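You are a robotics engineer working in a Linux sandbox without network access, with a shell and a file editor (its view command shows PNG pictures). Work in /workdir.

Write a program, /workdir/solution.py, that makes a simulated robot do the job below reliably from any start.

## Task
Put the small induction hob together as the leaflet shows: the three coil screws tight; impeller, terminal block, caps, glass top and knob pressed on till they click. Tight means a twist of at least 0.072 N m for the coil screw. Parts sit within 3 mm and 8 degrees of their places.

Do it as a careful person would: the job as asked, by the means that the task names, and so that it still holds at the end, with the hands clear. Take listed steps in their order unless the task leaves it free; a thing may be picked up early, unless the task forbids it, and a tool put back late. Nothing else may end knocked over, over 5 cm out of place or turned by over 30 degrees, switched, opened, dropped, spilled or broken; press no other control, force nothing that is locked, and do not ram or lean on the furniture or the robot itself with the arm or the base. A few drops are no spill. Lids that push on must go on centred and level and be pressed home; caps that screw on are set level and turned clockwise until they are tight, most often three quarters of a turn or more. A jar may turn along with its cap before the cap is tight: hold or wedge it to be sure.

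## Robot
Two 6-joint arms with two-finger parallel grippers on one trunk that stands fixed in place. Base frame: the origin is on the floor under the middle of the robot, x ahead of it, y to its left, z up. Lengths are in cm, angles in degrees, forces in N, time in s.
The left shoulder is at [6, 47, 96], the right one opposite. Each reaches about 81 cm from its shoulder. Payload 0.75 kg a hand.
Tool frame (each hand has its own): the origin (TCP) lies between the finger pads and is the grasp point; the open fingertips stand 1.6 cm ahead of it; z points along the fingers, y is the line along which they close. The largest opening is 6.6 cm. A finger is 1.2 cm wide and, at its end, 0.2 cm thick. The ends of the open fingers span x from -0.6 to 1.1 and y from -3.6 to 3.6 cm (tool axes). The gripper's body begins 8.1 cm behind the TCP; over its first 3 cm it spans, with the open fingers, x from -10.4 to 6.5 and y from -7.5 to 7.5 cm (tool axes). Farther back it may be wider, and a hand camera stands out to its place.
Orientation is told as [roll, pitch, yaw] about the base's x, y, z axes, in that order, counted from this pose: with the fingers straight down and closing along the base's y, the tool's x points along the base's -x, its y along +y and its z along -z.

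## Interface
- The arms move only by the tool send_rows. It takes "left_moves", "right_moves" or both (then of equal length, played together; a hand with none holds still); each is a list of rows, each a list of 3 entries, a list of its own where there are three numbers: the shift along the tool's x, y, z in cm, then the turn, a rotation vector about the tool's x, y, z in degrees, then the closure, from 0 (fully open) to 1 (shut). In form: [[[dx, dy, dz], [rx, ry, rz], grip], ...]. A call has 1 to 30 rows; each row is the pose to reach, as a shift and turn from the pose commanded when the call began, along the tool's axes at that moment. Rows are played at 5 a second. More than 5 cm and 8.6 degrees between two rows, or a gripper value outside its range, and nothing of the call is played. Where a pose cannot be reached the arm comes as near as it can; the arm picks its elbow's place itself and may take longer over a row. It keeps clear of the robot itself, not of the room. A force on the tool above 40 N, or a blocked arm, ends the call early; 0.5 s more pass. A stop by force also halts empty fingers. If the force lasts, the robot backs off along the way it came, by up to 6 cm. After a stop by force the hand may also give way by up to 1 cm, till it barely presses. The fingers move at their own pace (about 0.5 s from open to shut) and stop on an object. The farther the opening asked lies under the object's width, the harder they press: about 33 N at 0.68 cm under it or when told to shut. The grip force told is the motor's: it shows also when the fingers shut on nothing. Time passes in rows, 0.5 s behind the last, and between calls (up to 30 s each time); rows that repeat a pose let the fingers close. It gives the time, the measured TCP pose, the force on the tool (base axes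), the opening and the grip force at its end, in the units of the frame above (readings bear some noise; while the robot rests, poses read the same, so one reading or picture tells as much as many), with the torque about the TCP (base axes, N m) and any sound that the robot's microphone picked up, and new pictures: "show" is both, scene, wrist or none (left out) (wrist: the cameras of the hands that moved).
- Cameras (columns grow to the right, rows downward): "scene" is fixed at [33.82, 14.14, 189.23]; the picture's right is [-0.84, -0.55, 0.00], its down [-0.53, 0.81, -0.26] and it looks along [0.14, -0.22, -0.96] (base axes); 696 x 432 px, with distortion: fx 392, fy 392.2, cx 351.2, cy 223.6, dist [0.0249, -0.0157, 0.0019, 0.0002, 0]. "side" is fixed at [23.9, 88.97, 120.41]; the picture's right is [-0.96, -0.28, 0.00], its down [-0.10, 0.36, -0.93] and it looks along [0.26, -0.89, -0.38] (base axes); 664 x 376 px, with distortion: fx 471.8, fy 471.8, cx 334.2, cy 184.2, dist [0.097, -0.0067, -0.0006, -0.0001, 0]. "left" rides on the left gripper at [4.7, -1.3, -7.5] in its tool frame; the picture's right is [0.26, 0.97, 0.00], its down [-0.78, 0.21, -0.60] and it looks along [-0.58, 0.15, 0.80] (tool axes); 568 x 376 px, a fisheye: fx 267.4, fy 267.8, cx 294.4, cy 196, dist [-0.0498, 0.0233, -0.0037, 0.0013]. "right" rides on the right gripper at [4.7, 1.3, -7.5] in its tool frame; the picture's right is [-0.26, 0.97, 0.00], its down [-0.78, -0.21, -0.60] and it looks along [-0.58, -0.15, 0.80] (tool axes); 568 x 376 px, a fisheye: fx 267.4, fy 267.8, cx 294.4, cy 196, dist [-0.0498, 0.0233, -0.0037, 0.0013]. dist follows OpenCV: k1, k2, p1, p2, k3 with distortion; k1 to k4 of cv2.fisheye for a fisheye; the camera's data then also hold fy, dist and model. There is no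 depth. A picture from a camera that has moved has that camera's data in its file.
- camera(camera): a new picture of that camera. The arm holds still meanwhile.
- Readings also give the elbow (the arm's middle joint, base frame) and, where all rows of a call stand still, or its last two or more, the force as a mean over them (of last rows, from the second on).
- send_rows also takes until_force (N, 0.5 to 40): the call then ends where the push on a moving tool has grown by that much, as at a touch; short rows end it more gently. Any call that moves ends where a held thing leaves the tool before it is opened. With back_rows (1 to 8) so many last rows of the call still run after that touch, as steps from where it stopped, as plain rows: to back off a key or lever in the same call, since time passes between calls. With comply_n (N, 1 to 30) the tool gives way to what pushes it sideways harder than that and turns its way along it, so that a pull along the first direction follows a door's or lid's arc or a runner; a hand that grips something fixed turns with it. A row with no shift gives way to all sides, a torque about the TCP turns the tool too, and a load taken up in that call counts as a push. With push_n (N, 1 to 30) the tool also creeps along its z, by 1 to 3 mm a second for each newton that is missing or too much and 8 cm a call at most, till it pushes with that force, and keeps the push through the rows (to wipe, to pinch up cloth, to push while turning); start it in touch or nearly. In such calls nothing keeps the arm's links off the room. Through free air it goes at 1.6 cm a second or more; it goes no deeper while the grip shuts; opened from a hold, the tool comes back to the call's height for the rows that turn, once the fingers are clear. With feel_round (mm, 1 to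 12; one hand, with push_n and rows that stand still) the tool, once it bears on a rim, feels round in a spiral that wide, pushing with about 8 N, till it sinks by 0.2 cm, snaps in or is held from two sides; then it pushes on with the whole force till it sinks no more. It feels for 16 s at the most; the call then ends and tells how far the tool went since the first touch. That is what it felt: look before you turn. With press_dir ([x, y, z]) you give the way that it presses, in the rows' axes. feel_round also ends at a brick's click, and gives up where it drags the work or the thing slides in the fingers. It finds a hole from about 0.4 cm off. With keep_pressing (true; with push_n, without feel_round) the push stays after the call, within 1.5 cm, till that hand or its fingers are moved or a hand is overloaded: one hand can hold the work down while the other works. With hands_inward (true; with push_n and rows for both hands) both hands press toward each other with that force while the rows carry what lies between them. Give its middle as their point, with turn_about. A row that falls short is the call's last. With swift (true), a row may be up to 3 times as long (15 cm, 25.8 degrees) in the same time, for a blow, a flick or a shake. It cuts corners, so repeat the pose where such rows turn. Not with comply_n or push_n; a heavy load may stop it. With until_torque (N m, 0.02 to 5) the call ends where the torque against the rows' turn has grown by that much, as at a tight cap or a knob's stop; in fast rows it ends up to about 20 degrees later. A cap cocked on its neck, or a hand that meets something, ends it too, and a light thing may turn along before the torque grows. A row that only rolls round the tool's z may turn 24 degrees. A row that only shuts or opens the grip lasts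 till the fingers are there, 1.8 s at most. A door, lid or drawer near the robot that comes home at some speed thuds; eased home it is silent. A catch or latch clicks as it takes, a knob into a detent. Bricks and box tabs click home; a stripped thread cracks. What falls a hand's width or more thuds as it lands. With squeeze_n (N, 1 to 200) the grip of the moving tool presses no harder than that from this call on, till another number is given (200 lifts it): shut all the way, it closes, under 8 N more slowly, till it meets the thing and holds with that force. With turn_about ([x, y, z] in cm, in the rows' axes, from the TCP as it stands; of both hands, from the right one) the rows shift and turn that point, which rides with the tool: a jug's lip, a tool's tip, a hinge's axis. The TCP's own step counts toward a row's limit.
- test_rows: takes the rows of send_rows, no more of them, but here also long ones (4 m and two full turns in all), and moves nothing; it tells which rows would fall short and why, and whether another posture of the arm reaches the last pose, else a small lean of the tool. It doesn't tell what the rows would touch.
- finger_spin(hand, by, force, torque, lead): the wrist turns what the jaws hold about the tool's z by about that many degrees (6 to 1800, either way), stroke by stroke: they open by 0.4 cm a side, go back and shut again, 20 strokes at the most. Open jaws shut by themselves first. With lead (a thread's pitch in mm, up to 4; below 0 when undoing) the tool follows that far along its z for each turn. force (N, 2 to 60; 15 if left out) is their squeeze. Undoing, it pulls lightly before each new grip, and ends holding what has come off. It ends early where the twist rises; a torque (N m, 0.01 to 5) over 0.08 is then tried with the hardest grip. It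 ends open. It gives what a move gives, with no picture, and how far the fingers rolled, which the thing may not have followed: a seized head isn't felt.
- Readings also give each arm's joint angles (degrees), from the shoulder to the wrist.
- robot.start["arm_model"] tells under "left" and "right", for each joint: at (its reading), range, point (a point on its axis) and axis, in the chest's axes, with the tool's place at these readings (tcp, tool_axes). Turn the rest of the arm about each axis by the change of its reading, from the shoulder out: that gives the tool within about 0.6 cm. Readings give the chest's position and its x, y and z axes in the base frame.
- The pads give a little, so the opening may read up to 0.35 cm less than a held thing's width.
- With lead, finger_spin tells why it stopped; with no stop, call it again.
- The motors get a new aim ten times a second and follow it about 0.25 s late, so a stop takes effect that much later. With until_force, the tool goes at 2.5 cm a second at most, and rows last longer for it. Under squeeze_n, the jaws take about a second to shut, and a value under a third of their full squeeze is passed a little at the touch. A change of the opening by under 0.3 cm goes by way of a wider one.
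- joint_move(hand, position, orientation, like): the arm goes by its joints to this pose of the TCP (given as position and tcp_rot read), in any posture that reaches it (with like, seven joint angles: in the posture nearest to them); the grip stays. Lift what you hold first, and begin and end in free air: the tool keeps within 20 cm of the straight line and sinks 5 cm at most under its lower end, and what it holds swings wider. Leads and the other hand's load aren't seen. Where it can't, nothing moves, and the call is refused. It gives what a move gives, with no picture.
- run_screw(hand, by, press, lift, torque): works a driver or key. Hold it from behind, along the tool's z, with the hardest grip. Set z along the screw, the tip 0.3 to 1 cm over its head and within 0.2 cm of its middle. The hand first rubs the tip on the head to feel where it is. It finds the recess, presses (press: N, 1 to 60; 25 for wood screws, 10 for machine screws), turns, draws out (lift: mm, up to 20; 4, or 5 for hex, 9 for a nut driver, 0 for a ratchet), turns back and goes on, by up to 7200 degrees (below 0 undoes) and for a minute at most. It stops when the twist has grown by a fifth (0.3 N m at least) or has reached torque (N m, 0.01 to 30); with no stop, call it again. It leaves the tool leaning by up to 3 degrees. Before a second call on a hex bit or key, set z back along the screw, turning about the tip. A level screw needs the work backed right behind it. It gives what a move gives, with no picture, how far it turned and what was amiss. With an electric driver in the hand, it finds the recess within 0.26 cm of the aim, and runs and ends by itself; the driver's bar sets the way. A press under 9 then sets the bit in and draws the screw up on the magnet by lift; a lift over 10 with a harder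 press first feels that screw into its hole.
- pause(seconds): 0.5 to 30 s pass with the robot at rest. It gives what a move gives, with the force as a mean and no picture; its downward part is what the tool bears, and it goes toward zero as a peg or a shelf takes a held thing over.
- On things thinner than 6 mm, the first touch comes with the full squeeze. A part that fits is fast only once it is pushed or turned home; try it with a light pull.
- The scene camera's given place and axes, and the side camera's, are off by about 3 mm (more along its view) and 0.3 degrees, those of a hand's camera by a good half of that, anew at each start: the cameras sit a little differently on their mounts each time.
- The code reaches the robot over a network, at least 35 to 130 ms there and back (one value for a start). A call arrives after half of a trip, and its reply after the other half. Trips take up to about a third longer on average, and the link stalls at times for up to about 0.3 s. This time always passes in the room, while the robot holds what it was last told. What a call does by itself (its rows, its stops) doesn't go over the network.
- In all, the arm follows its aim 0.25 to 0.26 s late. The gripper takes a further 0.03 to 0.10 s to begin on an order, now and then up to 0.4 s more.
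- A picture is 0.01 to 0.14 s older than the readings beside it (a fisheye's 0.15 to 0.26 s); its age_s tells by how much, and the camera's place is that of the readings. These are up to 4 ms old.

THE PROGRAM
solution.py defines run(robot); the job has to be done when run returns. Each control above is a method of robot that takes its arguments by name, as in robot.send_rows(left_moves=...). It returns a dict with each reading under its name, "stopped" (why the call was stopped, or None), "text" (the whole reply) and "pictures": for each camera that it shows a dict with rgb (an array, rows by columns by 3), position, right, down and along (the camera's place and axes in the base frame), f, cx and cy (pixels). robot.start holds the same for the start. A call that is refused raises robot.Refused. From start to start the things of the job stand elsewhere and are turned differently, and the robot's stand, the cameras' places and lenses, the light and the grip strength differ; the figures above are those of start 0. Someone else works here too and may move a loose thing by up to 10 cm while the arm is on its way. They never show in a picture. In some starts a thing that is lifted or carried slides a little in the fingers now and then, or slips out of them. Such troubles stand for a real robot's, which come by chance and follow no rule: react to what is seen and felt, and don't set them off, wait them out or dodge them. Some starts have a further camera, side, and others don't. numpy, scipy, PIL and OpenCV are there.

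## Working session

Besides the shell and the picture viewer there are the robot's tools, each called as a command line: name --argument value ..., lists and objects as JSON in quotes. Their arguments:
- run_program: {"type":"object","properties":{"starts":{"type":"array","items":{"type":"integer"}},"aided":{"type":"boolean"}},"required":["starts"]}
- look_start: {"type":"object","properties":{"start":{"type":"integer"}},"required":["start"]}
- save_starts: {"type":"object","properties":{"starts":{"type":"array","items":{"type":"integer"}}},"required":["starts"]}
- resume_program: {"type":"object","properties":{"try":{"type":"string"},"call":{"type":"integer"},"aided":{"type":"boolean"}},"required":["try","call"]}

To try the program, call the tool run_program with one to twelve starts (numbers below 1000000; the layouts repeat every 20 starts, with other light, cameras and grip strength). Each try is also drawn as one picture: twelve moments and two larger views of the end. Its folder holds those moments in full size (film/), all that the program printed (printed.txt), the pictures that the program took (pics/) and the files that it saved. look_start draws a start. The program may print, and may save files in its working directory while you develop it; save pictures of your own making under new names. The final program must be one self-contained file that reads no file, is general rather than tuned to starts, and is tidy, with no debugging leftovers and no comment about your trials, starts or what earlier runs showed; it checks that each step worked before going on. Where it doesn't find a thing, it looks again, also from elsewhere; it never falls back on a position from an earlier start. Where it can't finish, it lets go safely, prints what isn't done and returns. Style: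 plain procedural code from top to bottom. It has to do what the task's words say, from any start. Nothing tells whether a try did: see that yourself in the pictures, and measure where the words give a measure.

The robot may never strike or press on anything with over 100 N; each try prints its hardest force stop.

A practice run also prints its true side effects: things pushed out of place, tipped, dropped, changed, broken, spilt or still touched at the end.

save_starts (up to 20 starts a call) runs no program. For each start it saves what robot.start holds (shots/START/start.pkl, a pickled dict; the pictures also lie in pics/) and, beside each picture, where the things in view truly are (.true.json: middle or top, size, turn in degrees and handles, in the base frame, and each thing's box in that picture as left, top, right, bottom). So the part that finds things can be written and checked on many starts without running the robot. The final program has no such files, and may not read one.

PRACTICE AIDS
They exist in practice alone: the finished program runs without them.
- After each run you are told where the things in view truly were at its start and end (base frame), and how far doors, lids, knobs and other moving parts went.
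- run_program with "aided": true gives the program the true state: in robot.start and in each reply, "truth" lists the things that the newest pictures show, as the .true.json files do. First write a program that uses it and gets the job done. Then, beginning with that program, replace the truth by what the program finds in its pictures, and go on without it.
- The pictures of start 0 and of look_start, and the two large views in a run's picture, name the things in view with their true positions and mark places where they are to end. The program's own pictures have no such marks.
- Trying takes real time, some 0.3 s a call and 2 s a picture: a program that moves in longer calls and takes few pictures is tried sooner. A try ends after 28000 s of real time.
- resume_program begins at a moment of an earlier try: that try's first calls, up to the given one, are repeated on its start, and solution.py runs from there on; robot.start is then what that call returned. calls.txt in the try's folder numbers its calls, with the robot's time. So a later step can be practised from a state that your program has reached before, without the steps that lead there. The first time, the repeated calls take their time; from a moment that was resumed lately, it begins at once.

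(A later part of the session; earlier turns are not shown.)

```bash
cd /workdir && cat src/c_arm.py src/d_vision.py
```

```text
# ----------------------------------------------------------------------------
# Arms: kinematics, errors of the readings, and moves through the joints' friction
# ----------------------------------------------------------------------------

UPPER_ARM = (5.955, 0.0, 30.0)
FOREARM = 30.0
HAND = 19.97
REACH = 59.6
DOWN = np.diag([-1.0, 1.0, -1.0, 1.0])
FINGERTIP = np.array([0.24, 0.0, 1.58])

# Lead of the command over the reading, for a joint that turns back and one that turns on,
# and its growth as the arm stretches out.
LEAD = np.array([[-0.2, -1.45, -0.85, -0.2, -0.2, -0.3], [0.2, -0.1, 0.1, 0.2, 0.15, 0.3]])
LEAD_GROWTH = np.array([[0, -0.95, -0.35, 0, 0, 0], [0, -0.2, 0.15, 0, 0, 0]])

# N cm per degree that a joint is held back from its command.
STIFFNESS = np.array([140, 420, 460, 55, 100, 30])

# Waist and elbow answer small commands worst.
STICKY = [0, 2]

arms = {}

# catches: how many have been heard to snap in and not to pop out again.
link = SimpleNamespace(robot=None, time=0.0, catches=0)


class Setback(Exception):
    """A step did not come off."""


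def forward(arm, q):
    elbow = shift(*arm.shoulder) @ turn(z=q[0]) @ turn(y=q[1]) @ shift(*UPPER_ARM) @ turn(y=q[2])
    return elbow @ shift(z=FOREARM) @ turn(z=q[3]) @ turn(y=q[4]) @ turn(z=q[5]) @ shift(z=HAND)


def wrist_of(arm, pose):
    """The wrist's place at true poses of the tool, counted from the shoulder."""
    return pose[..., :3, 3] - HAND * pose[..., :3, 2] - arm.shoulder - arm.errors[6:9]


def joints_for(arm, pose):
    wrist, upper = pose[:3, 3] - HAND * pose[:3, 2] - arm.shoulder, norm(UPPER_ARM)
    crank = bearing(UPPER_ARM[::-2])
    cosine = (wrist @ wrist - upper ** 2 - FOREARM ** 2) / (2 * upper * FOREARM)
    bend = np.degrees(np.arccos(np.clip(cosine, -1, 1)))
    waist = bearing(wrist)
    pitch = bearing((wrist[2], norm(wrist[:2]))) - bearing(polar(FOREARM, bend) + (upper, 0))
    hand = (turn(z=waist) @ turn(y=pitch + bend)).T @ pose
    return np.array([waist, pitch - crank, bend + crank, bearing(hand[:, 2]), tilt_of(hand),
                     bearing((-hand[2, 0], hand[2, 1]))])


def true_pose(arm, q):
    """Where the tool truly is at these joint readings."""
    return shift(*arm.errors[6:9]) @ forward(arm, q + arm.errors[:6])


def reading_for(arm, pose):
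    """The joint readings at which the tool truly has this pose."""
    return joints_for(arm, shift(*-arm.errors[6:9]) @ pose) - arm.errors[:6]


def within_reach(arm, pose):
    """The pose, drawn toward the shoulder as far as it has to be."""
    wrist = wrist_of(arm, pose)
    excess = norm(wrist[:2]) - np.sqrt(REACH ** 2 - wrist[2] ** 2)
    return shift(*polar(-max(excess, 0), bearing(wrist))) @ pose


def tip_of(pose):
    return pose[..., :3, :3] @ FINGERTIP + pose[..., :3, 3]


def pose_read(reply, hand):
    pose = shift(*reply[hand + "_position"])
    pose[:3, :3] = Rotation.from_euler("xyz", reply[hand + "_tcp_rot"], degrees=True).as_matrix()
    return pose @ DOWN


def take_readings(reply):
    link.time = reply["time"]
    link.catches += reply["text"].count("snap") - reply["text"].count(" pop")
    for hand, arm in arms.items():
        arm.q = joints_for(arm, pose_read(reply, hand))
        arm.pose = true_pose(arm, arm.q)
        arm.gap = reply[hand + "_finger_gap"]
        arm.grip_force = reply[hand + "_gripper_force"]
        arm.force = np.array(reply.get(hand + "_mean force", reply[hand + "_ft_force"]))


def connect(robot):
    link.robot = robot
    for hand in ("left", "right"):
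        shoulder = np.round(robot.start["chest position"], 1) + robot.start["arm_model"][hand]["point"][1]
        arms[hand] = SimpleNamespace(name=hand, shoulder=shoulder, errors=np.zeros(15), grip=0.0, load=np.zeros(3),
                                     command=None, held=None, lead_fix=np.zeros((2, 6)),
                                     mount=inv(pose_read(robot.start, hand)) @ given_pose(robot.start["pictures"][hand]))
    take_readings(robot.start)


def lead_to(arm, q):
    """The joint command that brings the arm to these readings against its friction and its load."""
    arm.edge = np.clip(arm.edge + (q - arm.aim) / 0.06, 0, 1)
    arm.aim = q
    stretch = (norm(wrist_of(arm, forward(arm, q))[:2]) - 35) / 20
    back, on = LEAD + stretch * LEAD_GROWTH + arm.lead_fix
    command = q + back + (on - back) * arm.edge
    if arm.load.any():
        levers = np.degrees([tip_of(forward(arm, q + step)) - tip_of(forward(arm, q)) for step in np.eye(6)])
        command += levers @ arm.load / STIFFNESS
    return command


def regain(arm):
    """Make the commanded pose known again, as it is not at first and after a stop."""
    if arm.command is None:
        arm.aim, arm.edge = arm.q, np.full(6, 0.5)
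        command = forward(arm, lead_to(arm, arm.q))
        angles = Rotation.from_matrix((command @ DOWN)[:3, :3]).as_euler("xyz", degrees=True)
        take_readings(link.robot.joint_move(hand=arm.name, position=command[:3, 3].tolist(), orientation=angles.tolist()))
        arm.command = command


def aimed(arm):
    """The true pose that the arm was last sent to."""
    regain(arm)
    return true_pose(arm, arm.aim)


def row_of(arm, step):
    return [step[:3].round(3).tolist(), step[3:].round(3).tolist(), arm.grip]


def follow(paths, **options):
    """Play lists of true poses, about one row each, with one hand or both; gives the last reply."""
    moving = [arms[hand] for hand in paths]
    for arm in moving:
        regain(arm)
    rows = [[arm.command for arm in moving]]
    for poses in zip(*paths.values()):
        last = rows[-1]
        steps = np.array([six_of(inv(start) @ forward(arm, lead_to(arm, reading_for(arm, pose))))
                          for arm, start, pose in zip(moving, last, poses)])
        count = int((norm(steps.reshape(-1, 2, 3), axis=2) / (4.7, 8.3)).max()) + 1
        rows += [[start @ nudge(step * (i + 1) / count) for start, step in zip(last, steps)] for i in range(count)]
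    for chunk in np.array_split(rows[1:], np.ceil((len(rows) - 1) / 24)):
        moves = {}
        for arm, poses in zip(moving, chunk.swapaxes(0, 1)):
            steps = [six_of(inv(arm.command) @ pose).round(2) for pose in poses]
            moves[arm.name + "_moves"] = [row_of(arm, step) for step in steps]
            arm.command = arm.command @ nudge(steps[-1])
        reply = link.robot.send_rows(**moves, **options)
        take_readings(reply)
        if reply["stopped"] or "out of reach" in reply["text"]:
            for arm in moving:
                arm.command, arm.load = None, np.zeros(3)
            raise Setback(reply["stopped"] or "out of reach")
    return reply


def easing(length):
    """Shares of a way that is so many full rows long, with ever shorter rows at its end."""
    left, step = [0.0], 0.08
    while left[-1] + 1.2 * step < length:
        left.append(left[-1] + step)
        step = min(2.3 * step, 1)
    return 1 - np.array(left[::-1]) / max(length, 1e-6)


def way_between(arm, start, goal, step):
    """Poses along which the wrist goes straight in plan, the tool climbs evenly and its roll stays clear of the stops."""
    ends = []
    for end in (start, goal):
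        heading = bearing(wrist_of(arm, end))
        lean = polar(tilt_of(end @ DOWN), bearing(end[:, 2]) - 90)
        yaw = yaw_of(turn(*-lean) @ end @ DOWN)
        ends.append(np.r_[carry(end, (0, 0, -HAND))[:2], end[2, 3], lean, heading + wrap(yaw - heading)])
    change = ends[1] - ends[0]
    poses = []
    for share in easing(max(norm((goal - start)[:3, 3]) / step, norm(change[3:]) / 7.5)):
        x, y, z, *lean, yaw = ends[0] + share * change
        pose = shift(x, y) @ turn(*lean) @ turn(z=yaw) @ DOWN @ shift(z=HAND)
        poses.append(within_reach(arm, shift(z=z - pose[2, 3]) @ pose))
    return poses


def go(arm, pose, step=3.0):
    follow({arm.name: way_between(arm, aimed(arm), pose, step)})


def go_through(stops, step=3.0):
    """Take one hand or both, in step, through equally many poses."""
    paths = {hand: [aimed(arms[hand])] for hand in stops}
    for goals in zip(*stops.values()):
        ways = [way_between(arms[hand], paths[hand][-1], goal, step) for hand, goal in zip(stops, goals)]
        count = max(map(len, ways))
        for hand, way in zip(stops, ways):
            paths[hand] += way + way[-1:] * (count - len(way))
    follow({hand: path[1:] for hand, path in paths.items()})


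def stay(arm, rows=1, **options):
    return follow({arm.name: [aimed(arm)] * rows}, **options)


def roll(arm, by, step=22.5, about=(0, 0, 0), sway=0.0, **options):
    """Roll the hand clockwise about the line from its wrist to a point in its frame, toward which it sways by
    a distance meanwhile; gives whether the torque stopped it."""
    regain(arm)
    axis = np.add(about, (0, 0, HAND))
    steps = [shift(z=-HAND) @ turn(*share * by * axis / norm(axis)) @ turn(y=np.degrees(share * sway / axis[2])) @ shift(z=HAND)
             for share in np.linspace(0, 1, int(abs(by) / step) + 2)[1:]]
    reply = link.robot.send_rows(**{arm.name + "_moves": [row_of(arm, six_of(step)) for step in steps]}, **options)
    take_readings(reply)
    arm.aim, arm.command = arm.q, None if reply["stopped"] else arm.command @ steps[-1]
    if reply["stopped"] and "torque grew" not in reply["stopped"]:
        raise Setback(reply["stopped"])
    return bool(reply["stopped"])


def working_point(arm, pose):
    """The foot of what the hand holds, or else its fingertips, at this pose of the tool."""
    return tip_of(pose) if arm.held is None else (pose @ arm.held)[:3, 3]


def miss(arm, pose):
    """How far the working point is from where this pose has it."""
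    return working_point(arm, arm.pose) - working_point(arm, pose)


def learn_lead(arm):
    """After a move through free air: correct the lead by what the joints that were to turn fell short."""
    short = np.clip(arm.aim - arm.q, -0.8, 0.8) * (abs(arm.edge - 0.5) > 0.05)
    arm.lead_fix = np.clip(0.97 * arm.lead_fix + short * (0.15 + 0.27 * np.array([1 - arm.edge, arm.edge])), -1.5, 1.5)
    arm.aim = arm.q


def creep(arm, pose):
    """Make a short move in which the hand tilts a little about its working point, so that the sticky joints can rest."""
    pivot = shift(*working_point(arm, pose))

    def tilted(angles):
        return pivot @ turn(*angles) @ inv(pivot) @ pose

    angles = least_squares(lambda angles: (reading_for(arm, tilted(angles)) - arm.aim)[STICKY], (0, 0)).x
    arm.edge[STICKY] = 0.5
    follow({arm.name: [tilted(angles.clip(-2, 2))]})


def home_in(arm, pose, heights):
    """Come down through free air to these heights over a pose, correcting on the way."""
    for height in heights:
        learn_lead(arm)
        creep(arm, shift(z=height) @ pose)
    for tolerance in (0.08, 0.1, 0.12):
        if arm.force[2] < 6 and norm(miss(arm, shift(z=heights[-1]) @ pose) * (1, 1, 0.2 if heights[-1] else 0.6)) > tolerance:
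            learn_lead(arm)
            creep(arm, shift(z=heights[-1]) @ pose)


def lower(arm, pose):
    """Go down through a pose in short steps till something bears the hand; gives how far above the pose that is."""
    height, push, free = miss(arm, pose)[2], 0.0, max(arm.force[2], 2)
    while push < 4 and height > -1.4:
        arm.aim, arm.load = arm.q, np.array([0, 0, -push])
        creep(arm, shift(z=height - 0.25) @ pose)
        before, height = height, miss(arm, pose)[2]
        push = max(push + 8 * (0.2 - before + height), -0.5)
        if arm.force[2] > free + 3.5 and before - height < 0.15:
            break
    arm.aim, arm.load = arm.q, np.zeros(3)
    note("lowered", push, miss(arm, pose), arm.force)
    return height


def relax(hands):
    """Leave the joints to their friction where they are, so that the hands neither push nor rise."""
    for arm in hands:
        arm.aim, arm.edge, arm.load = arm.q, np.full(6, 0.5), np.array([0, 0, -1.8])
    follow({arm.name: [aimed(arm)] for arm in hands})


def closure(gap):
    return float(np.clip(1 - gap / 6.58, 0, 1))


def set_gap(hands, gap, force=200):
    for arm in hands:
        arm.grip = closure(gap)
    follow({arm.name: [aimed(arm)] * 2 for arm in hands}, squeeze_n=force)


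def hand_at(tip, yaw, lean=0.0):
    """Tool pose with the fingertips at a point, its camera facing along yaw, leaning that way."""
    return shift(*tip) @ turn(z=yaw) @ turn(y=-lean) @ DOWN @ shift(*-FINGERTIP)


# ----------------------------------------------------------------------------
# Pictures: cameras, edges, and fitting shapes to them
# ----------------------------------------------------------------------------

# Sections of a finger in the tool's frame: z, least and most x, least and most y beyond the opening.
FINGER = np.array([[1.58, -0.36, 0.83, 0, 0.28], [-3.0, -2.05, 1.87, 0.4, 2.15], [-3.6, -2.3, 2.0, 0.5, 2.6],
                   [-4.5, -2.65, 2.7, 0.55, 2.7], [-5.3, -2.9, 2.7, 0.55, 2.7], [-6.0, -3.0, 2.0, 0.55, 2.7]])

# How far each error of an arm may lie off: its joints, its stand, the camera's place and turn.
ERROR_SPREAD = np.array([0.7, 0.6, 0.5, 2.3, 1.7, 2.6, 0.5, 0.3, 0.25] + [0.17] * 3 + [0.2] * 3)

# How far a thing may lie off, in shift and turn: one that stands on the board, and one that has fallen half off its slats.
FLAT = np.array([0.3, 0.3, 0.02, 0.01, 0.01, 3])
ASKEW = np.array([0.3, 0.3, 0.3, 4, 4, 3])


def finger_sections(gap, heights):
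    """Corner points of both fingers, by side, height and corner."""
    bounds = [np.interp(-heights, -FINGER[:, 0], column) for column in FINGER.T[1:]]
    corners = np.array([[x, gap / 2 + y, heights] for x in bounds[:2] for y in bounds[2:]]).transpose(2, 0, 1)
    return np.array([corners, corners * (1, -1, 1)])


def given_pose(picture):
    pose = shift(*picture["position"])
    pose[:3, :3] = Rotation.from_matrix(np.transpose([picture[key] for key in ("right", "down", "along")])).as_matrix()
    return pose


def place_view(view):
    """Set a hand camera's pose by its arm's readings and errors."""
    errors = view.arm.errors
    view.tool.pose = true_pose(view.arm, view.q)
    view.pose = view.tool.pose @ shift(*errors[9:12]) @ view.arm.mount @ turn(*errors[12:])


def project(view, points):
    lens, k = view.lens, view.lens["dist"]
    x, y, z = np.moveaxis(carry(inv(view.pose), points), -1, 0)
    if lens["model"] == "fisheye":
        radius = np.hypot(x, y) + 1e-9
        angle = np.arctan2(radius, z)
        scale = angle * np.polyval([*k[::-1], 1], angle * angle) / radius
        u, v = x * scale, y * scale
    else:
        x, y = x / z, y / z
        square = x * x + y * y
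        scale = np.polyval([k[4], k[1], k[0], 1], np.minimum(square, 2))
        u = x * scale + 2 * k[2] * x * y + k[3] * (square + 2 * x * x)
        v = y * scale + 2 * k[3] * x * y + k[2] * (square + 2 * y * y)
    return np.stack([lens["f"] * u + lens["cx"], lens["fy"] * v + lens["cy"]], -1)


def sample(image, pixels, method=cv2.INTER_LINEAR):
    return cv2.remap(image, pixels.astype(np.float32), None, method)


def mask_view(view):
    """Mark the pixels that show neither the picture's rim nor the fingers."""
    rows, columns = np.indices(view.image.shape[:2])
    free = np.ones(rows.shape, np.uint8)
    if view.arm:
        free[np.hypot(columns - view.lens["cx"], rows - view.lens["cy"]) > 1.02 * view.lens["f"]] = 0
        for finger in project(view, carry(view.tool.pose, finger_sections(view.gap + 0.2, np.linspace(1.8, -8, 21)))):
            for pair in zip(finger, finger[1:]):
                cv2.fillConvexPoly(free, cv2.convexHull(np.vstack(pair).round().astype(np.int32)), 0)
    view.free = cv2.erode(free, np.ones((5, 5)), borderValue=0).astype(np.float32)


def view_of(picture, arm=None):
    image = cv2.GaussianBlur(np.asarray(picture["rgb"], np.float32) / 128, (0, 0), 0.6)
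    view = SimpleNamespace(lens=picture, image=image, arm=arm, pose=given_pose(picture))
    if arm:
        view.q, view.gap, view.tool = arm.q, arm.gap, SimpleNamespace()
        place_view(view)
    mask_view(view)
    return view


def slopes_of(view):
    return cv2.Scharr(view.image, -1, 1, 0, scale=1 / 32), cv2.Scharr(view.image, -1, 0, 1, scale=1 / 32)


def ridges_of(view):
    """The picture's edges: their doubled direction, as two numbers whose size is about 1 on a clear edge."""
    a, b = slopes_of(view)
    ridges = [layer @ np.ones(3, np.float32) for layer in (a * a - b * b, 2 * a * b)]
    weight = view.free / (cv2.dilate(cv2.magnitude(*ridges), np.ones((3, 3))) + 0.025 ** 2)
    return cv2.merge([layer * weight for layer in ridges])


def look(arm=None):
    """A new picture from a hand's camera or, with no arm, from the scene camera."""
    if arm:
        return view_of(stay(arm, show="wrist")["pictures"][arm.name], arm)
    return view_of(link.robot.camera(camera="scene")["pictures"]["scene"])


def sighting(view, thing, others=()):
    """A view, a thing, and those of its edges that the view should show."""
    eye = carry(inv(thing.pose), view.pose[:3, 3])
    edges = edges_of(thing.shape, eye)
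    edges = edges[sample(view.free, project(view, carry(thing.pose, edges[None, :, :3])))[0] > 0.9]
    edges = edges[~hidden_by(thing.shape, edges[:, :3], eye, -0.03)]
    for other in others:
        if other is not thing:
            to_other = inv(other.pose) @ thing.pose
            edges = edges[~hidden_by(other.shape, carry(to_other, edges[:, :3]), carry(to_other, eye), -0.03)]
    return view, thing, edges


def finger_sighting(view):
    """The edges of the open fingers, which tell how the camera sits on the hand."""
    edges = []
    for side in (1, -1):
        inner = view.gap / 2 + 0.105
        for start, end, count in (((0.76, inner + 0.03, 1.87), (1.825, inner + 1.86, -3.03), 25),
                                  ((-0.29, inner, 1.87), (-1.205, inner, -3.03), 25),
                                  ((-0.1, inner, 1.87), (0.76, inner, 1.87), 7)):
            start, end = np.array([start, end]) * (1, side, 1)
            edges += [[*(start + share * (end - start)), *(end - start) / count] for share in np.linspace(0.04, 0.8, count)]
    return view, view.tool, np.array(edges)


def edge_motion(view, thing, edges):
    """For each edge point: its pixel, how that moves per nudge of the thing, the way across the edge, and a weight."""
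    points = edges[:, None, :3]
    pixels = project(view, carry(thing.pose, points + 1e-3 * np.eye(4, 3)))
    per_shift = (pixels[:, :3] - pixels[:, 3:]) * 1e3
    along = np.einsum("nij,ni->nj", per_shift, edges[:, 3:])
    length = norm(along, axis=1) + 1e-9
    per_turn = np.radians(np.cross(points, per_shift.swapaxes(1, 2))).swapaxes(1, 2)
    return pixels[:, 3], np.hstack([per_shift, per_turn]), along[:, ::-1] * (1, -1) / length[:, None], np.minimum(length / 4, 1)


def edge_offsets(view, thing, edges, width):
    """For each edge point: pixels moved per nudge of the thing, pixels to the picture's edge, support, weight."""
    pixels, per_nudge, across, weight = edge_motion(view, thing, edges)
    steps = np.arange(-round(2.5 * width + 1), round(2.5 * width + 1) + 0.1, 0.5)
    line = pixels[:, None] + steps[:, None] * across[:, None]
    by_column, by_row = (sample(slope, line, cv2.INTER_CUBIC) for slope in slopes_of(view))
    a, b = across.T[:, :, None, None]
    strength = ((by_column * a + by_row * b) ** 2).sum(-1)
    clean = np.maximum(strength - 3 * ((by_row * a - by_column * b) ** 2).sum(-1), 0)
    if thing is not getattr(view, "tool", None):
        clean *= sample(view.free, line)
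    before, here, after, clean = strength[:, :-2], strength[:, 1:-1], strength[:, 2:], clean[:, 1:-1]
    peak = (here > before) & (here >= after)
    place = steps[1:-1] + peak * 0.25 * (before - after) / np.minimum(before + after - 2 * here, -1e-12)
    share = peak * clean / (clean + 0.025 ** 2) * np.exp(-0.5 * (place / width) ** 2)
    support = np.minimum(share.sum(1), 1)
    share *= np.sqrt(clean)
    offset = (share * place).sum(1) / (share.sum(1) + 1e-12)
    return np.einsum("nij,nj->ni", per_nudge, across), offset, support, weight


def support_of(sightings):
    """The share of the expected edges that the pictures do show."""
    found = expected = 0.0
    for view, thing, edges in sightings:
        if len(edges):
            _, _, support, weight = edge_offsets(view, thing, edges, 1.2)
            found, expected = found + support @ weight, expected + weight.sum()
    return found / (expected + 1)


def rough_guess(sightings, nudges, stiffness):
    """The numbers that lay the edges best onto the pictures, by random trials that close in on the best ones."""
    terms, normal, total = [], 0.0, 1e-9
    for entry, per_number in zip(sightings, nudges.swapaxes(0, 1)):
        pixels, per_nudge, across, weight = edge_motion(*entry)
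        kept = np.diff(np.cumsum(weight).astype(int), prepend=-1) > 0
        motion = np.einsum("ki,nij->knj", per_number, per_nudge[kept]).reshape(len(stiffness), -1)
        terms.append((ridges_of(entry[0]), pixels[kept], motion, polar(1, 2 * bearing(across[kept].T)).T.ravel()))
        normal, total = normal + motion @ motion.T, total + kept.sum()
    chance = np.random.default_rng(0)
    best = np.zeros((20, len(stiffness)))
    for blur in (1e3, 3, 2, 1.2, 0.7):
        scatter = chance.multivariate_normal(0 * stiffness, inv(np.diag(stiffness) / 2 + normal / total / blur ** 2), (60, 20))
        guesses = np.vstack([best[:1], *(best + scatter)])
        merit = -0.5 * guesses ** 2 @ stiffness
        for ridges, pixels, motion, ways in terms:
            found = sample(ridges, pixels + (guesses @ motion).reshape(len(guesses), -1, 2))
            merit += found.reshape(len(guesses), -1) @ ways
        best = guesses[np.argsort(-merit)[:20]]
    return best[0]


def adjust(sightings, arrange, spread, widths=(1.5, 1.2, 1, 1), start=None):
    """Find the numbers, each near zero by its spread, for which arrange() lays the edges onto the pictures."""
    sightings = [entry for entry in sightings if len(entry[2])]
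    stiffness = np.asarray(spread, float) ** -2
    numbers = 0 * stiffness if start is None else start
    trials = []
    for change in 1e-4 * np.eye(len(numbers) + 1, len(numbers)):
        arrange(numbers + change)
        trials.append([inv(view.pose) @ thing.pose for view, thing, _ in sightings])
    trials = np.reshape(trials, (len(trials), -1, 4, 4))
    nudges = 1e4 * (inv(trials[-1]) @ trials[:-1])[..., [0, 1, 2, 2, 0, 1], [3, 3, 3, 1, 2, 0]]
    nudges[..., 3:] = np.degrees(nudges[..., 3:])
    if start is None:
        numbers = rough_guess(sightings, nudges, stiffness)
        arrange(numbers)
    for width in widths:
        normal, pull = np.diag(stiffness), -numbers * stiffness
        for i, entry in enumerate(sightings):
            per_nudge, offset, support, weight = edge_offsets(*entry, width)
            per_number = per_nudge @ nudges[:, i].T
            weight = weight * support / (support + 0.3) / (0.5 + width) ** 2
            normal += per_number.T @ (per_number * weight[:, None])
            pull += per_number.T @ (offset * weight)
        numbers += np.linalg.solve(normal, pull)
        arrange(numbers)
    return numbers


def refit(thing, views, spread, others=()):
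    """Correct a thing's pose by the pictures; gives the support for it."""
    start = thing.pose

    def arrange(numbers):
        thing.pose = start @ nudge(numbers)

    sightings = [sighting(view, thing, others) for view in views]
    adjust(sightings, arrange, spread)
    return support_of(sightings)


def grid_of(corner, counts, cell):
    """Points of a level grid."""
    return np.dstack([*np.indices(counts), np.zeros(counts)]) * cell + corner


def plan_view(views, grid, z):
    """What the views show at a level: edges (their doubled direction, as two numbers) and colour."""
    points = cv2.resize(grid, None, fx=0.25, fy=0.25) + (0, 0, z)
    fine = np.dstack(np.indices(grid.shape[:2])[::-1]).astype(np.float32) / 4 - 0.375
    total, weights, ones = np.zeros((5, *grid.shape[:2]), np.float32), 1e-3, np.ones(3, np.float32)
    for view in views:
        steepness = (view.pose[2, 3] - z) / norm(points - view.pose[:3, 3], axis=-1)
        pixels, weight = (cv2.remap(layer.astype(np.float32), fine, None, cv2.INTER_LINEAR, borderMode=cv2.BORDER_REPLICATE)
                          for layer in (project(view, points), steepness ** 4))
        weight *= sample(view.free, pixels)
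        colour = sample(view.image, pixels)
        smooth = cv2.GaussianBlur(colour, (0, 0), 0.7) / 32
        a, b = cv2.Scharr(smooth, -1, 0, 1), cv2.Scharr(smooth, -1, 1, 0)
        edge = np.array([(a * a - b * b) @ ones, (2 * a * b) @ ones])
        total[:2] += edge * (weight / (cv2.magnitude(*edge) + 0.08 ** 2))
        total[2:] += weight * cv2.split(colour)
        weights = weights + weight
    return total / weights


def match(shape, views, middle, reach, yaws, cell):
    """Score a level shape by its top edges at every cell within reach of the middle, for each yaw."""
    above = np.array([0.0, 0.0, 1e3])
    edges = edges_of([solid._replace(use=solid.use.replace("s", "")) for solid in shape], above)
    edges = edges[~hidden_by(shape, edges[:, :3], above, -0.03)]
    lengths = np.cumsum(norm(edges[:, 3:], axis=1))
    edges = edges[np.searchsorted(lengths, np.arange(0, lengths[-1], max(cell, lengths[-1] / 250)))]
    rim = int(norm(edges[:, :2], axis=1).max() / cell) + 2
    nx, ny = (np.ones(2) * reach / cell).astype(int)
    half = np.array([nx, ny]) + rim
    grid = grid_of((*(middle[:2] - half * cell), 0), 2 * half + 1, cell)
    levels = (edges[:, 2] / cell).round().astype(int)
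    plans = {level: plan_view(views, grid, middle[2] + level * cell) for level in set(levels)}
    scores = np.zeros((len(yaws), 2 * nx + 1, 2 * ny + 1), np.float32)
    for score, yaw in zip(scores, yaws):
        corners = (carry(turn(z=yaw), edges[:, :3])[:, :2] / cell).round().astype(int) + rim
        for (i, j), level, (a, b) in zip(corners, levels, polar(-1, 2 * (bearing(edges[:, 3:].T) + yaw)).T.tolist()):
            window = plans[level][:, i:i + 2 * nx + 1, j:j + 2 * ny + 1]
            score += a * window[0] + b * window[1]
    return scores / len(edges), grid[rim:-rim, rim:-rim] + (0, 0, middle[2])


def best_match(shape, views, middle, reach, yaws, cell):
    scores, places = match(shape, views, middle, reach, yaws, cell)
    k, i, j = np.unravel_index(scores.argmax(), scores.shape)
    return scores[k, i, j], shift(*places[i, j]) @ turn(z=yaws[k])
```

```bash
cd /workdir && cat src/e_survey.py src/f_plan.py
```

```text
# ----------------------------------------------------------------------------
# Finding things
# ----------------------------------------------------------------------------

bench = SimpleNamespace(board=None, base=None, glass=None, things=[], rests=[], stations={}, catches=0)

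# The share of a thing's edges and colour that must be seen for it to count as found.
SURE = 0.38


def thing_at(shape, pose, name=None):
    return SimpleNamespace(name=name, shape=shape, pose=pose)


def level():
    return bench.board.pose[2, 3]


def rest_pose(arm):
    return hand_at(arm.shoulder + (27, 0, 2), 0)


def find_board(view):
    """The board as the scene camera shows it; the size of the coil's disc tells its height."""
    middle = (arms["left"].shoulder + arms["right"].shoulder) / 2 + (48, 0, 0)
    discs = [best_match(COIL[:1], [view], middle - (0, 0, drop), (30, 60), [0], 0.4) for drop in np.arange(3, 40, 1.5)]
    middle[2] = max(discs, key=lambda disc: disc[0])[1][2, 3] - 1
    rough = best_match(BOARD, [view], middle, 25, np.arange(-90, 90), 0.7)[1]
    boards = [best_match(BOARD, [view], rough[:3, 3] + (0, 0, rise), 4, yaw_of(rough) + np.arange(-2, 2.2, 0.5), 0.35)
              for rise in np.arange(-4, 4.1, 0.5)]
    return thing_at(BOARD, max(boards, key=lambda board: board[0])[1])


def viewpoint(arm, place, swing, height=11):
    """A pose from which a hand's camera sees a place, facing by a swing beside the way from the shoulder."""
    way = place[:2] - arm.shoulder[:2]
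    tip = way - polar(6, bearing(way) + swing)
    lean = np.clip((norm(tip) - 48) * 1.5, -10, 14)
    tip = arm.shoulder[:2] + polar(min(norm(tip), 60), bearing(tip))
    return hand_at((*tip, level() + height), bearing(way) + swing, lean)


def board_viewpoints(arm, swing):
    """Poses from which a hand's camera covers its half of the board, from the outer end inward."""
    side = np.sign(arm.shoulder[1])
    return [viewpoint(arm, carry(bench.board.pose, (x, side * y, 0)), side * swing * (-1) ** number, 11 if number else 17)
            for number, (x, y) in enumerate(((-9, 38), (9, 36), (8, 21), (-9, 24), (-10, 8), (4, 4)))]


def working_viewpoints(arm):
    """Poses over the near side of the board in which the wrist is rolled and leaned as it is at work."""
    side = np.sign(arm.shoulder[1])
    poses = []
    for y, swing, lean in (9, 0, 30), (11, 60, 25), (12, 135, 0), (14, -60, 25), (22, -135, 0), (36, -90, 0):
        place = carry(bench.board.pose, (-9, side * y, 10.5))
        poses.append(hand_at(place, bearing(place - arm.shoulder) - side * swing, lean))
    return poses


def look_from(arm, poses):
    """Pictures from each of these poses above the things."""
    arm.grip = 0.0
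    travel({arm.name: poses[0]})
    views = [look(arm)]
    for pose in poses[1:]:
        go(arm, pose)
        views.append(look(arm))
    return views


def look_over(swing=18):
    return [view for arm in arms.values() for view in look_from(arm, board_viewpoints(arm, swing))]


def features_of(view):
    """Distinct spots in a picture laid flat on the board: their places there, rays and descriptions."""
    cell = 0.13
    corner = (*(view.pose[:2, 3] + 15 * view.pose[:2, 2] - 32), level())
    grid = grid_of(corner, (500, 500), cell)
    pixels = project(view, grid)
    usable = (sample(view.free, pixels) > 0.9) & (norm(grid - view.pose[:3, 3], axis=-1) < 42)
    grey = np.sqrt(sample(view.image, pixels, cv2.INTER_CUBIC).mean(-1).clip(0, 2)) * 180
    spots, descriptions = cv2.SIFT_create(1500, contrastThreshold=0.006).detectAndCompute(
        grey.astype(np.uint8), cv2.erode(usable.astype(np.uint8), np.ones((9, 9))))
    places = np.array([(spot.pt[1], spot.pt[0], 0) for spot in spots]) * cell + corner
    return places, carry(inv(view.pose), places), descriptions


def align_arms(views):
    """Fit the arms' errors so that the rays to each spot that two pictures share meet; gives the spots."""
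    features = [features_of(view) for view in views]
    numbers, rays = [], []
    for (i, first), (j, second) in itertools.combinations(enumerate(features), 2):
        near = (cdist(first[0], second[0]) < 8).astype(np.uint8)
        for best, *rest in filter(None, cv2.BFMatcher().knnMatch(first[2], second[2], 2, near)):
            if rest and best.distance < min(0.7 * rest[0].distance, 220):
                numbers.append((i, j))
                rays.append((first[1][best.queryIdx], second[1][best.trainIdx]))
    numbers, rays = np.transpose(numbers), np.swapaxes(rays, 0, 1)

    def crossings():
        poses = np.array([view.pose for view in views])[numbers]
        (a, b), (u, v) = poses[..., :3, 3], np.einsum("knij,knj->kni", poses[..., :3, :3], rays)
        normal = np.cross(u, v)
        size = norm(normal, axis=1)
        return ((b - a) * normal).sum(1) / size, a + u * ((np.cross(b - a, v) * normal).sum(1) / size ** 2)[:, None]

    def misfit(errors, weights):
        set_errors(errors, views)
        return np.r_[crossings()[0] * weights, errors / np.tile(ERROR_SPREAD, 2)]

    errors = np.r_[arms["left"].errors, arms["right"].errors]
    for scale in (2, 1, 0.5, 0.3, 0.15, 0.1, 0.06, 0.06):
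        weights = 1 / np.hypot(scale, crossings()[0])
        errors = least_squares(misfit, errors, args=(weights ** 2 * scale,), method="lm", ftol=1e-2).x
        set_errors(errors, views)
    gaps, spots = crossings()
    heights = spots[abs(gaps) < 0.08, 2]
    votes = (abs(heights - heights[:, None]) < 0.2).sum(1) * np.exp(-0.5 * (heights - level()) ** 2)
    bench.board.pose[2, 3] = heights[votes.argmax()]


def set_errors(numbers, views):
    for arm, errors in zip(arms.values(), numbers[:30].reshape(2, 15)):
        arm.errors = errors.copy()
    for view in views:
        place_view(view)


def calibrate(views, things, widths):
    """Fit both arms' errors, the board's height and the things' places to all the pictures at once."""
    starts = [thing.pose for thing in things]

    def arrange(numbers):
        set_errors(numbers, views)
        for thing, start, (x, y, yaw) in zip(things, starts, numbers[31:].reshape(-1, 3)):
            thing.pose = start @ shift(x, y, numbers[30]) @ turn(z=yaw)

    numbers = np.r_[arms["left"].errors, arms["right"].errors, np.zeros(1 + 3 * len(things))]
    arrange(numbers)
    for view in views:
        mask_view(view)
    sightings = [sighting(view, thing, things) for view in views for thing in things] + [finger_sighting(view) for view in views]
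    adjust(sightings, arrange, np.r_[ERROR_SPREAD, ERROR_SPREAD, np.ones(len(numbers) - 30)], widths, numbers)
    return support_of(sightings)


def blank_out(views, things):
    """Copies of the views in which these things are masked."""
    corners = np.array(list(itertools.product((1, -1), repeat=2)))[:, None]
    copies = []
    for view in views:
        free = view.free.copy()
        for thing in things:
            for solid in thing.shape:
                plan = corners * (solid.hx - solid.corner, solid.hy - solid.corner) + polar(solid.corner + 0.2, np.arange(0, 360, 20)).T
                plan = np.vstack([carry(turn(z=solid.yaw), np.insert(plan.reshape(-1, 2), 2, 0, axis=1))[:, :2] + solid[:2], outline(solid)[0]])
                points = carry(thing.pose, np.vstack([np.insert(plan, 2, z, axis=1) for z in (solid.z0, solid.z1)]))
                points = points[(points - view.pose[:3, 3]) @ view.pose[:3, 2] > 0]
                if len(points):
                    cv2.fillConvexPoly(free, cv2.convexHull(project(view, points).round().astype(np.int32)), 0)
        copies.append(SimpleNamespace(**{**vars(view), "free": free}))
    return copies


def tint_map(tint, views, places, height):
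    """How well the colour at a height above each place fits a tint, from 0 to 1."""
    board = np.dstack(plan_view(views, places[::4, ::4] * (1, 1, 0), level())[2:])
    board = np.median(board[board.min(-1) >= min(0.1, board.min(-1).max())], axis=0)
    colour = cv2.blur(np.dstack(plan_view(views, places, height)[2:]), (3, 3))
    return np.clip(np.log((colour + 0.02) / (board + 0.02)) @ tint, 0, 1)


def nearest_views(views, place, count=5):
    """The views that show a place from closest by."""
    def remoteness(view):
        return norm(view.pose[:3, 3] - place) + 20 * (1 - sample(view.free, project(view, place[None, None]))[0, 0])

    return sorted(views, key=remoteness)[:count]


def find(alike, views):
    """The likeliest poses on the board for things of one kind; where they were last seen counts for something."""
    name, shape, kind = alike[0].name, alike[0].shape, KINDS[alike[0].name]
    size = max(norm(solid[:2]) + max(solid.hx, solid.hy) for solid in shape if "t" in solid.use)
    cell = min(0.08 + 0.03 * size, 0.4)
    yaws = np.linspace(0, kind.period, int(np.radians(kind.period) * size / cell / 1.5) + 1, endpoint=False)
    reach = abs(bench.board.pose[:2, :2]) @ BOARD[0][2:4] - 1.2
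    spread = FLAT * (1, 1, 1, 1, 1, bool(kind.period) + 1e-4)
    guesses = []
    for foot in kind.feet:
        scores, places = match(shape, views, carry(bench.board.pose, (0, 0, foot)), reach, yaws, cell)
        fit = 0.4 + 0.6 * tint_map(kind.tint, views, places, shape[0].z1) if kind.tint else np.ones(places.shape[:2])
        familiar = 0.12 * np.any([norm(places - thing.pose[:3, 3], axis=-1) < 0.5 for thing in alike], axis=0)
        best = scores.max(0) * fit
        for _ in range(3 + len(alike)):
            i, j = np.unravel_index((best + familiar).argmax(), best.shape)
            near = nearest_views(views, places[i, j])
            for flip in (0, kind.period / 2) if name in ("base", "fan frame") else (0,):
                thing = thing_at(shape, shift(*places[i, j]) @ turn(z=yaws[scores[:, i, j].argmax()] + flip))
                support = refit(thing, near, spread, [thing_at(kind.rest, thing.pose)])
                if support < 0.7 and len(kind.feet) > 1 and bench.things:
                    refit(thing, near, ASKEW)
                    support = refit(thing, near, ASKEW) - 0.05
                guesses.append((0.6 * support * fit[i, j] + 0.4 * best[i, j] + familiar[i, j], thing.pose))
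            best[norm(places - places[i, j], axis=-1) < 1.2] = -1
    guesses.sort(key=lambda guess: -guess[0])
    note("find", name, np.array([sureness for sureness, _ in guesses[:len(alike) + 1]]), *[pose[:3, 3] for _, pose in guesses[:len(alike) + 1]])
    return [pose for sureness, pose in guesses[:len(alike)] if sureness > SURE]


def locate(things, views):
    """Find things on the board, kind by kind, each in what the earlier ones leave in view; gives those that are missing."""
    missing = []
    for _, alike in itertools.groupby(things, lambda thing: thing.name):
        alike = list(alike)
        poses = find(alike, views)
        for thing, pose in zip(alike, poses):
            thing.pose = pose
        missing += alike[len(poses):]
        views = blank_out(views, alike[:len(poses)])
    return missing


def locate_surely(things, views):
    """Find things in these views and, if need be, in more from elsewhere."""
    for swing in (-18, 45):
        if not locate(things, views):
            return
        views += look_over(swing)
    missing = locate(things, views)
    if missing:
        raise Setback(f"the {missing[0].name} is nowhere to be seen")


def square_up():
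    """Of the turns at which a part looks the same, take the one nearest to how the base was laid out."""
    for thing in bench.things:
        period, askew = KINDS[thing.name].period, yaw_of(inv(bench.home) @ thing.pose)
        thing.pose = thing.pose @ turn(z=(wrap(askew, period) if period else 0) - askew)


def survey():
    """Look the board over with all cameras, learn the arms' errors, and find every thing."""
    for arm in arms.values():
        go_through({arm.name: [shift(z=4) @ aimed(arm), rest_pose(arm)]})
    bench.board = find_board(look())
    views = [view for arm in arms.values() for view in look_from(arm, board_viewpoints(arm, 18) + working_viewpoints(arm))]
    align_arms(views)
    yaws = yaw_of(bench.board.pose) + np.arange(-1.5, 1.6, 0.5)
    bench.board.pose = best_match(BOARD, views, bench.board.pose[:3, 3], 2.5, yaws, 0.3)[1]
    things = [thing_at(kind.shape, np.eye(4), name) for name, kind in KINDS.items() for _ in range(COUNTS.get(name, 1))]
    locate_surely(things[:3], views)
    for widths in (5, 5, 4, 4, 3, 3, 2, 2, 1.5, 1.5, 1), (2, 2, 1.5, 1.5, 1, 1, 1):
        calibrate(views, [bench.board, *things[:3]], widths)
    locate_surely(things, views)
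    calibrate(views, [bench.board, *things], (2, 1.5, 1, 1))
    bench.things = things
    bench.glass, bench.base, bench.driver = (thing for thing in things if thing.name in ("glass top", "base", "screwdriver"))
    bench.home, bench.driver_home = bench.base.pose, bench.driver.pose
    square_up()
    bench.rests = [thing_at(KINDS[thing.name].rest, thing.pose) for thing in things if KINDS[thing.name].rest]


# ----------------------------------------------------------------------------
# Planning: how to hold each part, and where the base has to stand for it
# ----------------------------------------------------------------------------

LEANS = np.array([0, 8, 14, 20, 25, 30, 35])
BASE_PLAN = [block(0, 0, 14.5, 12, 0, WALL.top)]

# Gripper's body, hand camera and bracket: least and most x, half width, and nearest z in the tool's frame.
BODY = [(-3.5, 3.5, 7.5, -8.1), (2.5, 6.8, 3.5, -7.0), (-10.4, -3, 2.6, -8.5)]

# take: the tool in the part's frame as it is picked up; put: the same as it is set in.
Way = namedtuple("Way", "arm grip take put cost")


@functools.cache
def hand_cloud(gap):
    corners = finger_sections(gap, np.arange(FINGER[0, 0], FINGER[-1, 0], -0.35))
    points = [corners.reshape(-1, 3), ((corners + corners[:, :, [1, 3, 0, 2]]) / 2).reshape(-1, 3)]
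    for x0, x1, half, z in BODY:
        points.append(list(itertools.product(np.linspace(x0, x1, 6), np.arange(-half, half + 0.1, half / round(half)), (z, z - 2.5))))
    return np.vstack(points)


def clearance(poses, gap, things):
    """Room to spare round the hand at each pose; the farther from the fingertips, the more is asked for."""
    cloud = hand_cloud(gap)
    margins = np.minimum(0.12 * (FINGERTIP[2] - cloud[:, 2]), 0.6)
    points = cloud @ poses[:, :3, :3].swapaxes(1, 2) + poses[:, None, :3, 3]
    room = np.ones(points.shape[:2])
    for thing in things:
        local = carry(inv(thing.pose), points)
        near = (local[..., 2] < max(solid.z1 for solid in thing.shape) + 1.5) & (norm(local[..., :2], axis=-1) < radius_of(thing.shape) + 1.5)
        room[near] = np.minimum(room[near], distance_to(thing.shape, local[near]))
    return (room - margins).min(1)


def radius_of(shape):
    return max(norm(outline(solid)[0], axis=1).max() for solid in shape)


def strain(arm, poses):
    """How awkward it is for an arm to work at each pose: stretched out, or with the wrist rolled far or nearly straight."""
    wrists = wrist_of(arm, poses)
    stretch = norm(wrists, axis=-1)
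    roll = abs(wrap(bearing(poses[..., :2, 1].T) - 90 - bearing(wrists.T))).T
    outward = (poses[..., :2, 2] * wrists[..., :2]).sum(-1) / norm(wrists[..., :2], axis=-1)
    bend = np.degrees(np.arccos(outward) + np.arcsin(wrists[..., 2] / stretch) - np.arccos(np.minimum(stretch / REACH, 1)))
    cost = (np.maximum(stretch - 54, 0) / 3) ** 2 + np.maximum(stretch - 58, 0) ** 2
    cost += (roll / 150) ** 2 + (np.maximum(30 - bend, 0) / 10) ** 2
    return np.where((stretch < REACH - 0.3) & (roll < 155) & (bend > 14), cost, np.inf)


def distance_in_plan(plan, poses, points):
    points = points[np.unique((points[:, :2] / 0.6).round(), axis=0, return_index=True)[1]]
    plan = [solid._replace(z0=-99, z1=99) for solid in plan]
    return np.concatenate([distance_to(plan, (points - some[:, None, :3, 3]) @ some[:, :3, :3]).min(1)
                           for some in np.array_split(poses, len(poses) // 1000 + 1)])


def room_for(plan, poses, things):
    """How far a shape stays from the things, seen from above, at each of its poses."""
    room = np.full(len(poses), np.inf)
    for thing in things:
        points = np.vstack([outline(solid)[0] for solid in thing.shape if "o" in solid.use])
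        points = carry(thing.pose, np.insert(points, 2, 0, axis=1))
        points = points[cdist(points[:, :2], poses[:, :2, 3]).min(1) < radius_of(plan) + 2]
        if len(points):
            room = np.minimum(room, distance_in_plan(plan, poses, points))
    return room


def inside_board(points):
    """How far points lie inside the board's rim."""
    return (BOARD[0][2:4] - abs(carry(inv(bench.board.pose), points)[..., :2])).min(-1)


def stands_firm(poses):
    """Whether the base has all its feet on the board."""
    feet = np.array([(x, y, 0) for x in (12.7, -12.7) for y in (10.3, -10.3)])
    return (inside_board(feet @ poses[:, :3, :3].swapaxes(1, 2) + poses[:, None, :3, 3]) > -0.2).all(1)


def lying_about():
    """All that is on the board beside the hob."""
    return [thing for thing in bench.things if thing is not bench.base] + bench.rests


def pose_grid(xs, ys, yaws):
    return np.array([shift(x, y) @ turn(z=yaw) for x, y, yaw in itertools.product(xs, ys, yaws)])


def turning_place():
    """Where the base can turn right round, well clear of the things and hanging least over the board's rim."""
    places = bench.home @ pose_grid(np.arange(-8, 8, 0.25), np.arange(-8, 8, 0.25), [0])
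    rooms = np.array([room_for([drum(0, 0, radius_of(BASE_PLAN), 0, 1)], places, [thing]) for thing in lying_about()])
    merit = 10 * np.minimum(rooms.min(0), 0.8) + 0.4 * np.minimum(rooms, 2).sum(0)
    merit += inside_board(places[:, :3, 3]) - 0.1 * norm((places - bench.home)[:, :2, 3], axis=1)
    return places[merit.argmax(), :3, 3]


def grasp(point, yaw, lean):
    """The tool in a part's frame, with the lowest corner of the fingertips at a point's height."""
    sine = np.sin(np.radians(lean))
    return hand_at(np.add(point, (*polar(min(1.2 * sine, 0.3), yaw), 0.53 * sine)), yaw, lean)


def ways_to_fit(part, seat, hob, loose):
    """All the ways to hold a part that are clear both where it lies and at its seat among the hob's parts."""
    ways = []
    for grip in KINDS[part.name].grips:
        for lean in LEANS[LEANS <= grip.lean]:
            grasps = np.array([grasp(grip.tip, yaw, lean) for yaw in grip.yaws or ALL_ROUND])
            room_here = clearance(part.pose @ grasps, grip.opening, loose)
            room_there = clearance(seat @ grasps, grip.opening, [thing_at(hob, np.eye(4))])
            for arm in arms.values():
                costs = np.where(room_here > 0, strain(arm, part.pose @ grasps), np.inf) + (lean / 18) ** 2
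                for i in np.flatnonzero(room_there > 0):
                    k = i if grip.yaws else costs.argmin()
                    if costs[k] < np.inf:
                        ways.append(Way(arm, grip, grasps[k], grasps[i], costs[k]))
    return ways


def costs_of(ways, part, seat, stations, margin):
    """The cost of each way (rows) with the base at each station (columns), where its wall may bar the pick."""
    costs = np.full((len(ways) + 1, len(stations)), np.inf)
    for row, way in zip(costs, ways):
        row[:] = way.cost + strain(way.arm, stations @ seat @ way.put)
        close = (row < np.inf) & (norm((stations - part.pose)[:, :2, 3], axis=1) < 35)
        points = carry(part.pose @ way.take, hand_cloud(way.grip.opening))
        points = points[points[:, 2] < level() + WALL.top + 0.6]
        row[close] += np.where(distance_in_plan(BASE_PLAN, stations[close], points) < margin, np.inf, 0)
    return costs


def driving_lean(arm, heads):
    """How far the driver has to lean for the arm to reach screw heads at these points."""
    length = HAND + BELLY + 0.5
    wrists = heads + (0, 0, length) - arm.shoulder - arm.errors[6:9]
    return np.degrees(np.maximum(norm(wrists[..., :2], axis=-1) - np.sqrt(57.6 ** 2 - wrists[..., 2] ** 2), 0) / length)


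def next_of(name, things):
    """Of the things of a kind, the one that is most in the base's way."""
    return min((thing for thing in things if thing.name == name), key=lambda thing: norm((thing.pose - bench.home)[:3, 3]))


def nearest_arm(thing):
    return min(arms.values(), key=lambda arm: norm(thing.pose[:3, 3] - arm.shoulder))


def plan_stations(steps):
    """The base's pose for each of the steps that makes the whole of them easiest, counting its moves."""
    middle = turning_place()
    offsets = pose_grid(np.arange(-11, 3, 0.5), np.arange(-12, 12, 0.5), range(0, 360, 30))
    stations = shift(*middle) @ turn(z=yaw_of(bench.home)) @ offsets
    stations = np.array([bench.base.pose, *[pose for pose in stations[stands_firm(stations)] if not is_near(pose, bench.base.pose, 1)]])
    loose = lying_about()
    hob = bench.base.shape
    free = {id(thing): room_for(BASE_PLAN, stations, [thing]) > 0.45 for thing in loose}
    yaws = np.array([yaw_of(station) for station in stations]).round()
    tables = []
    for name, place, how in steps:
        usable = np.all(list(free.values()), axis=0)
        usable[0] = True
        loose = [thing for thing in loose if id(thing) in free]
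        part = next_of(name, loose)
        if how == "drive":
            leans = driving_lean(nearest_arm(part), (stations @ (*place, 1))[:, :3])
            tables.append(np.where(usable, np.where(leans < 8, (leans / 3.6) ** 2, 100), 1e3))
            continue
        costs = np.full(len(stations), 1e3)
        ways = ways_to_fit(part, shift(*place), hob, loose)
        costs[usable] = costs_of(ways, part, shift(*place), stations[usable], 1.2).min(0).clip(0, 100)
        tables.append(costs)
        hob = hob + moved(part.shape, *place)
        del free[id(part)]
    ahead, choices = np.zeros(len(stations)), []
    for costs in tables[::-1]:
        here = costs + ahead
        ahead, choice = here.copy(), np.arange(len(stations))
        for yaw in set(yaws):
            elsewhere = here + 1.5 + abs(wrap(yaws - yaw)) / 30
            better = (yaws == yaw) & (here > elsewhere.min())
            ahead[better], choice[better] = elsewhere.min(), elsewhere.argmin()
        choices.append(choice)
    return stations[list(itertools.accumulate(choices[::-1], lambda at, choice: choice[at], initial=0))[1:]]
```

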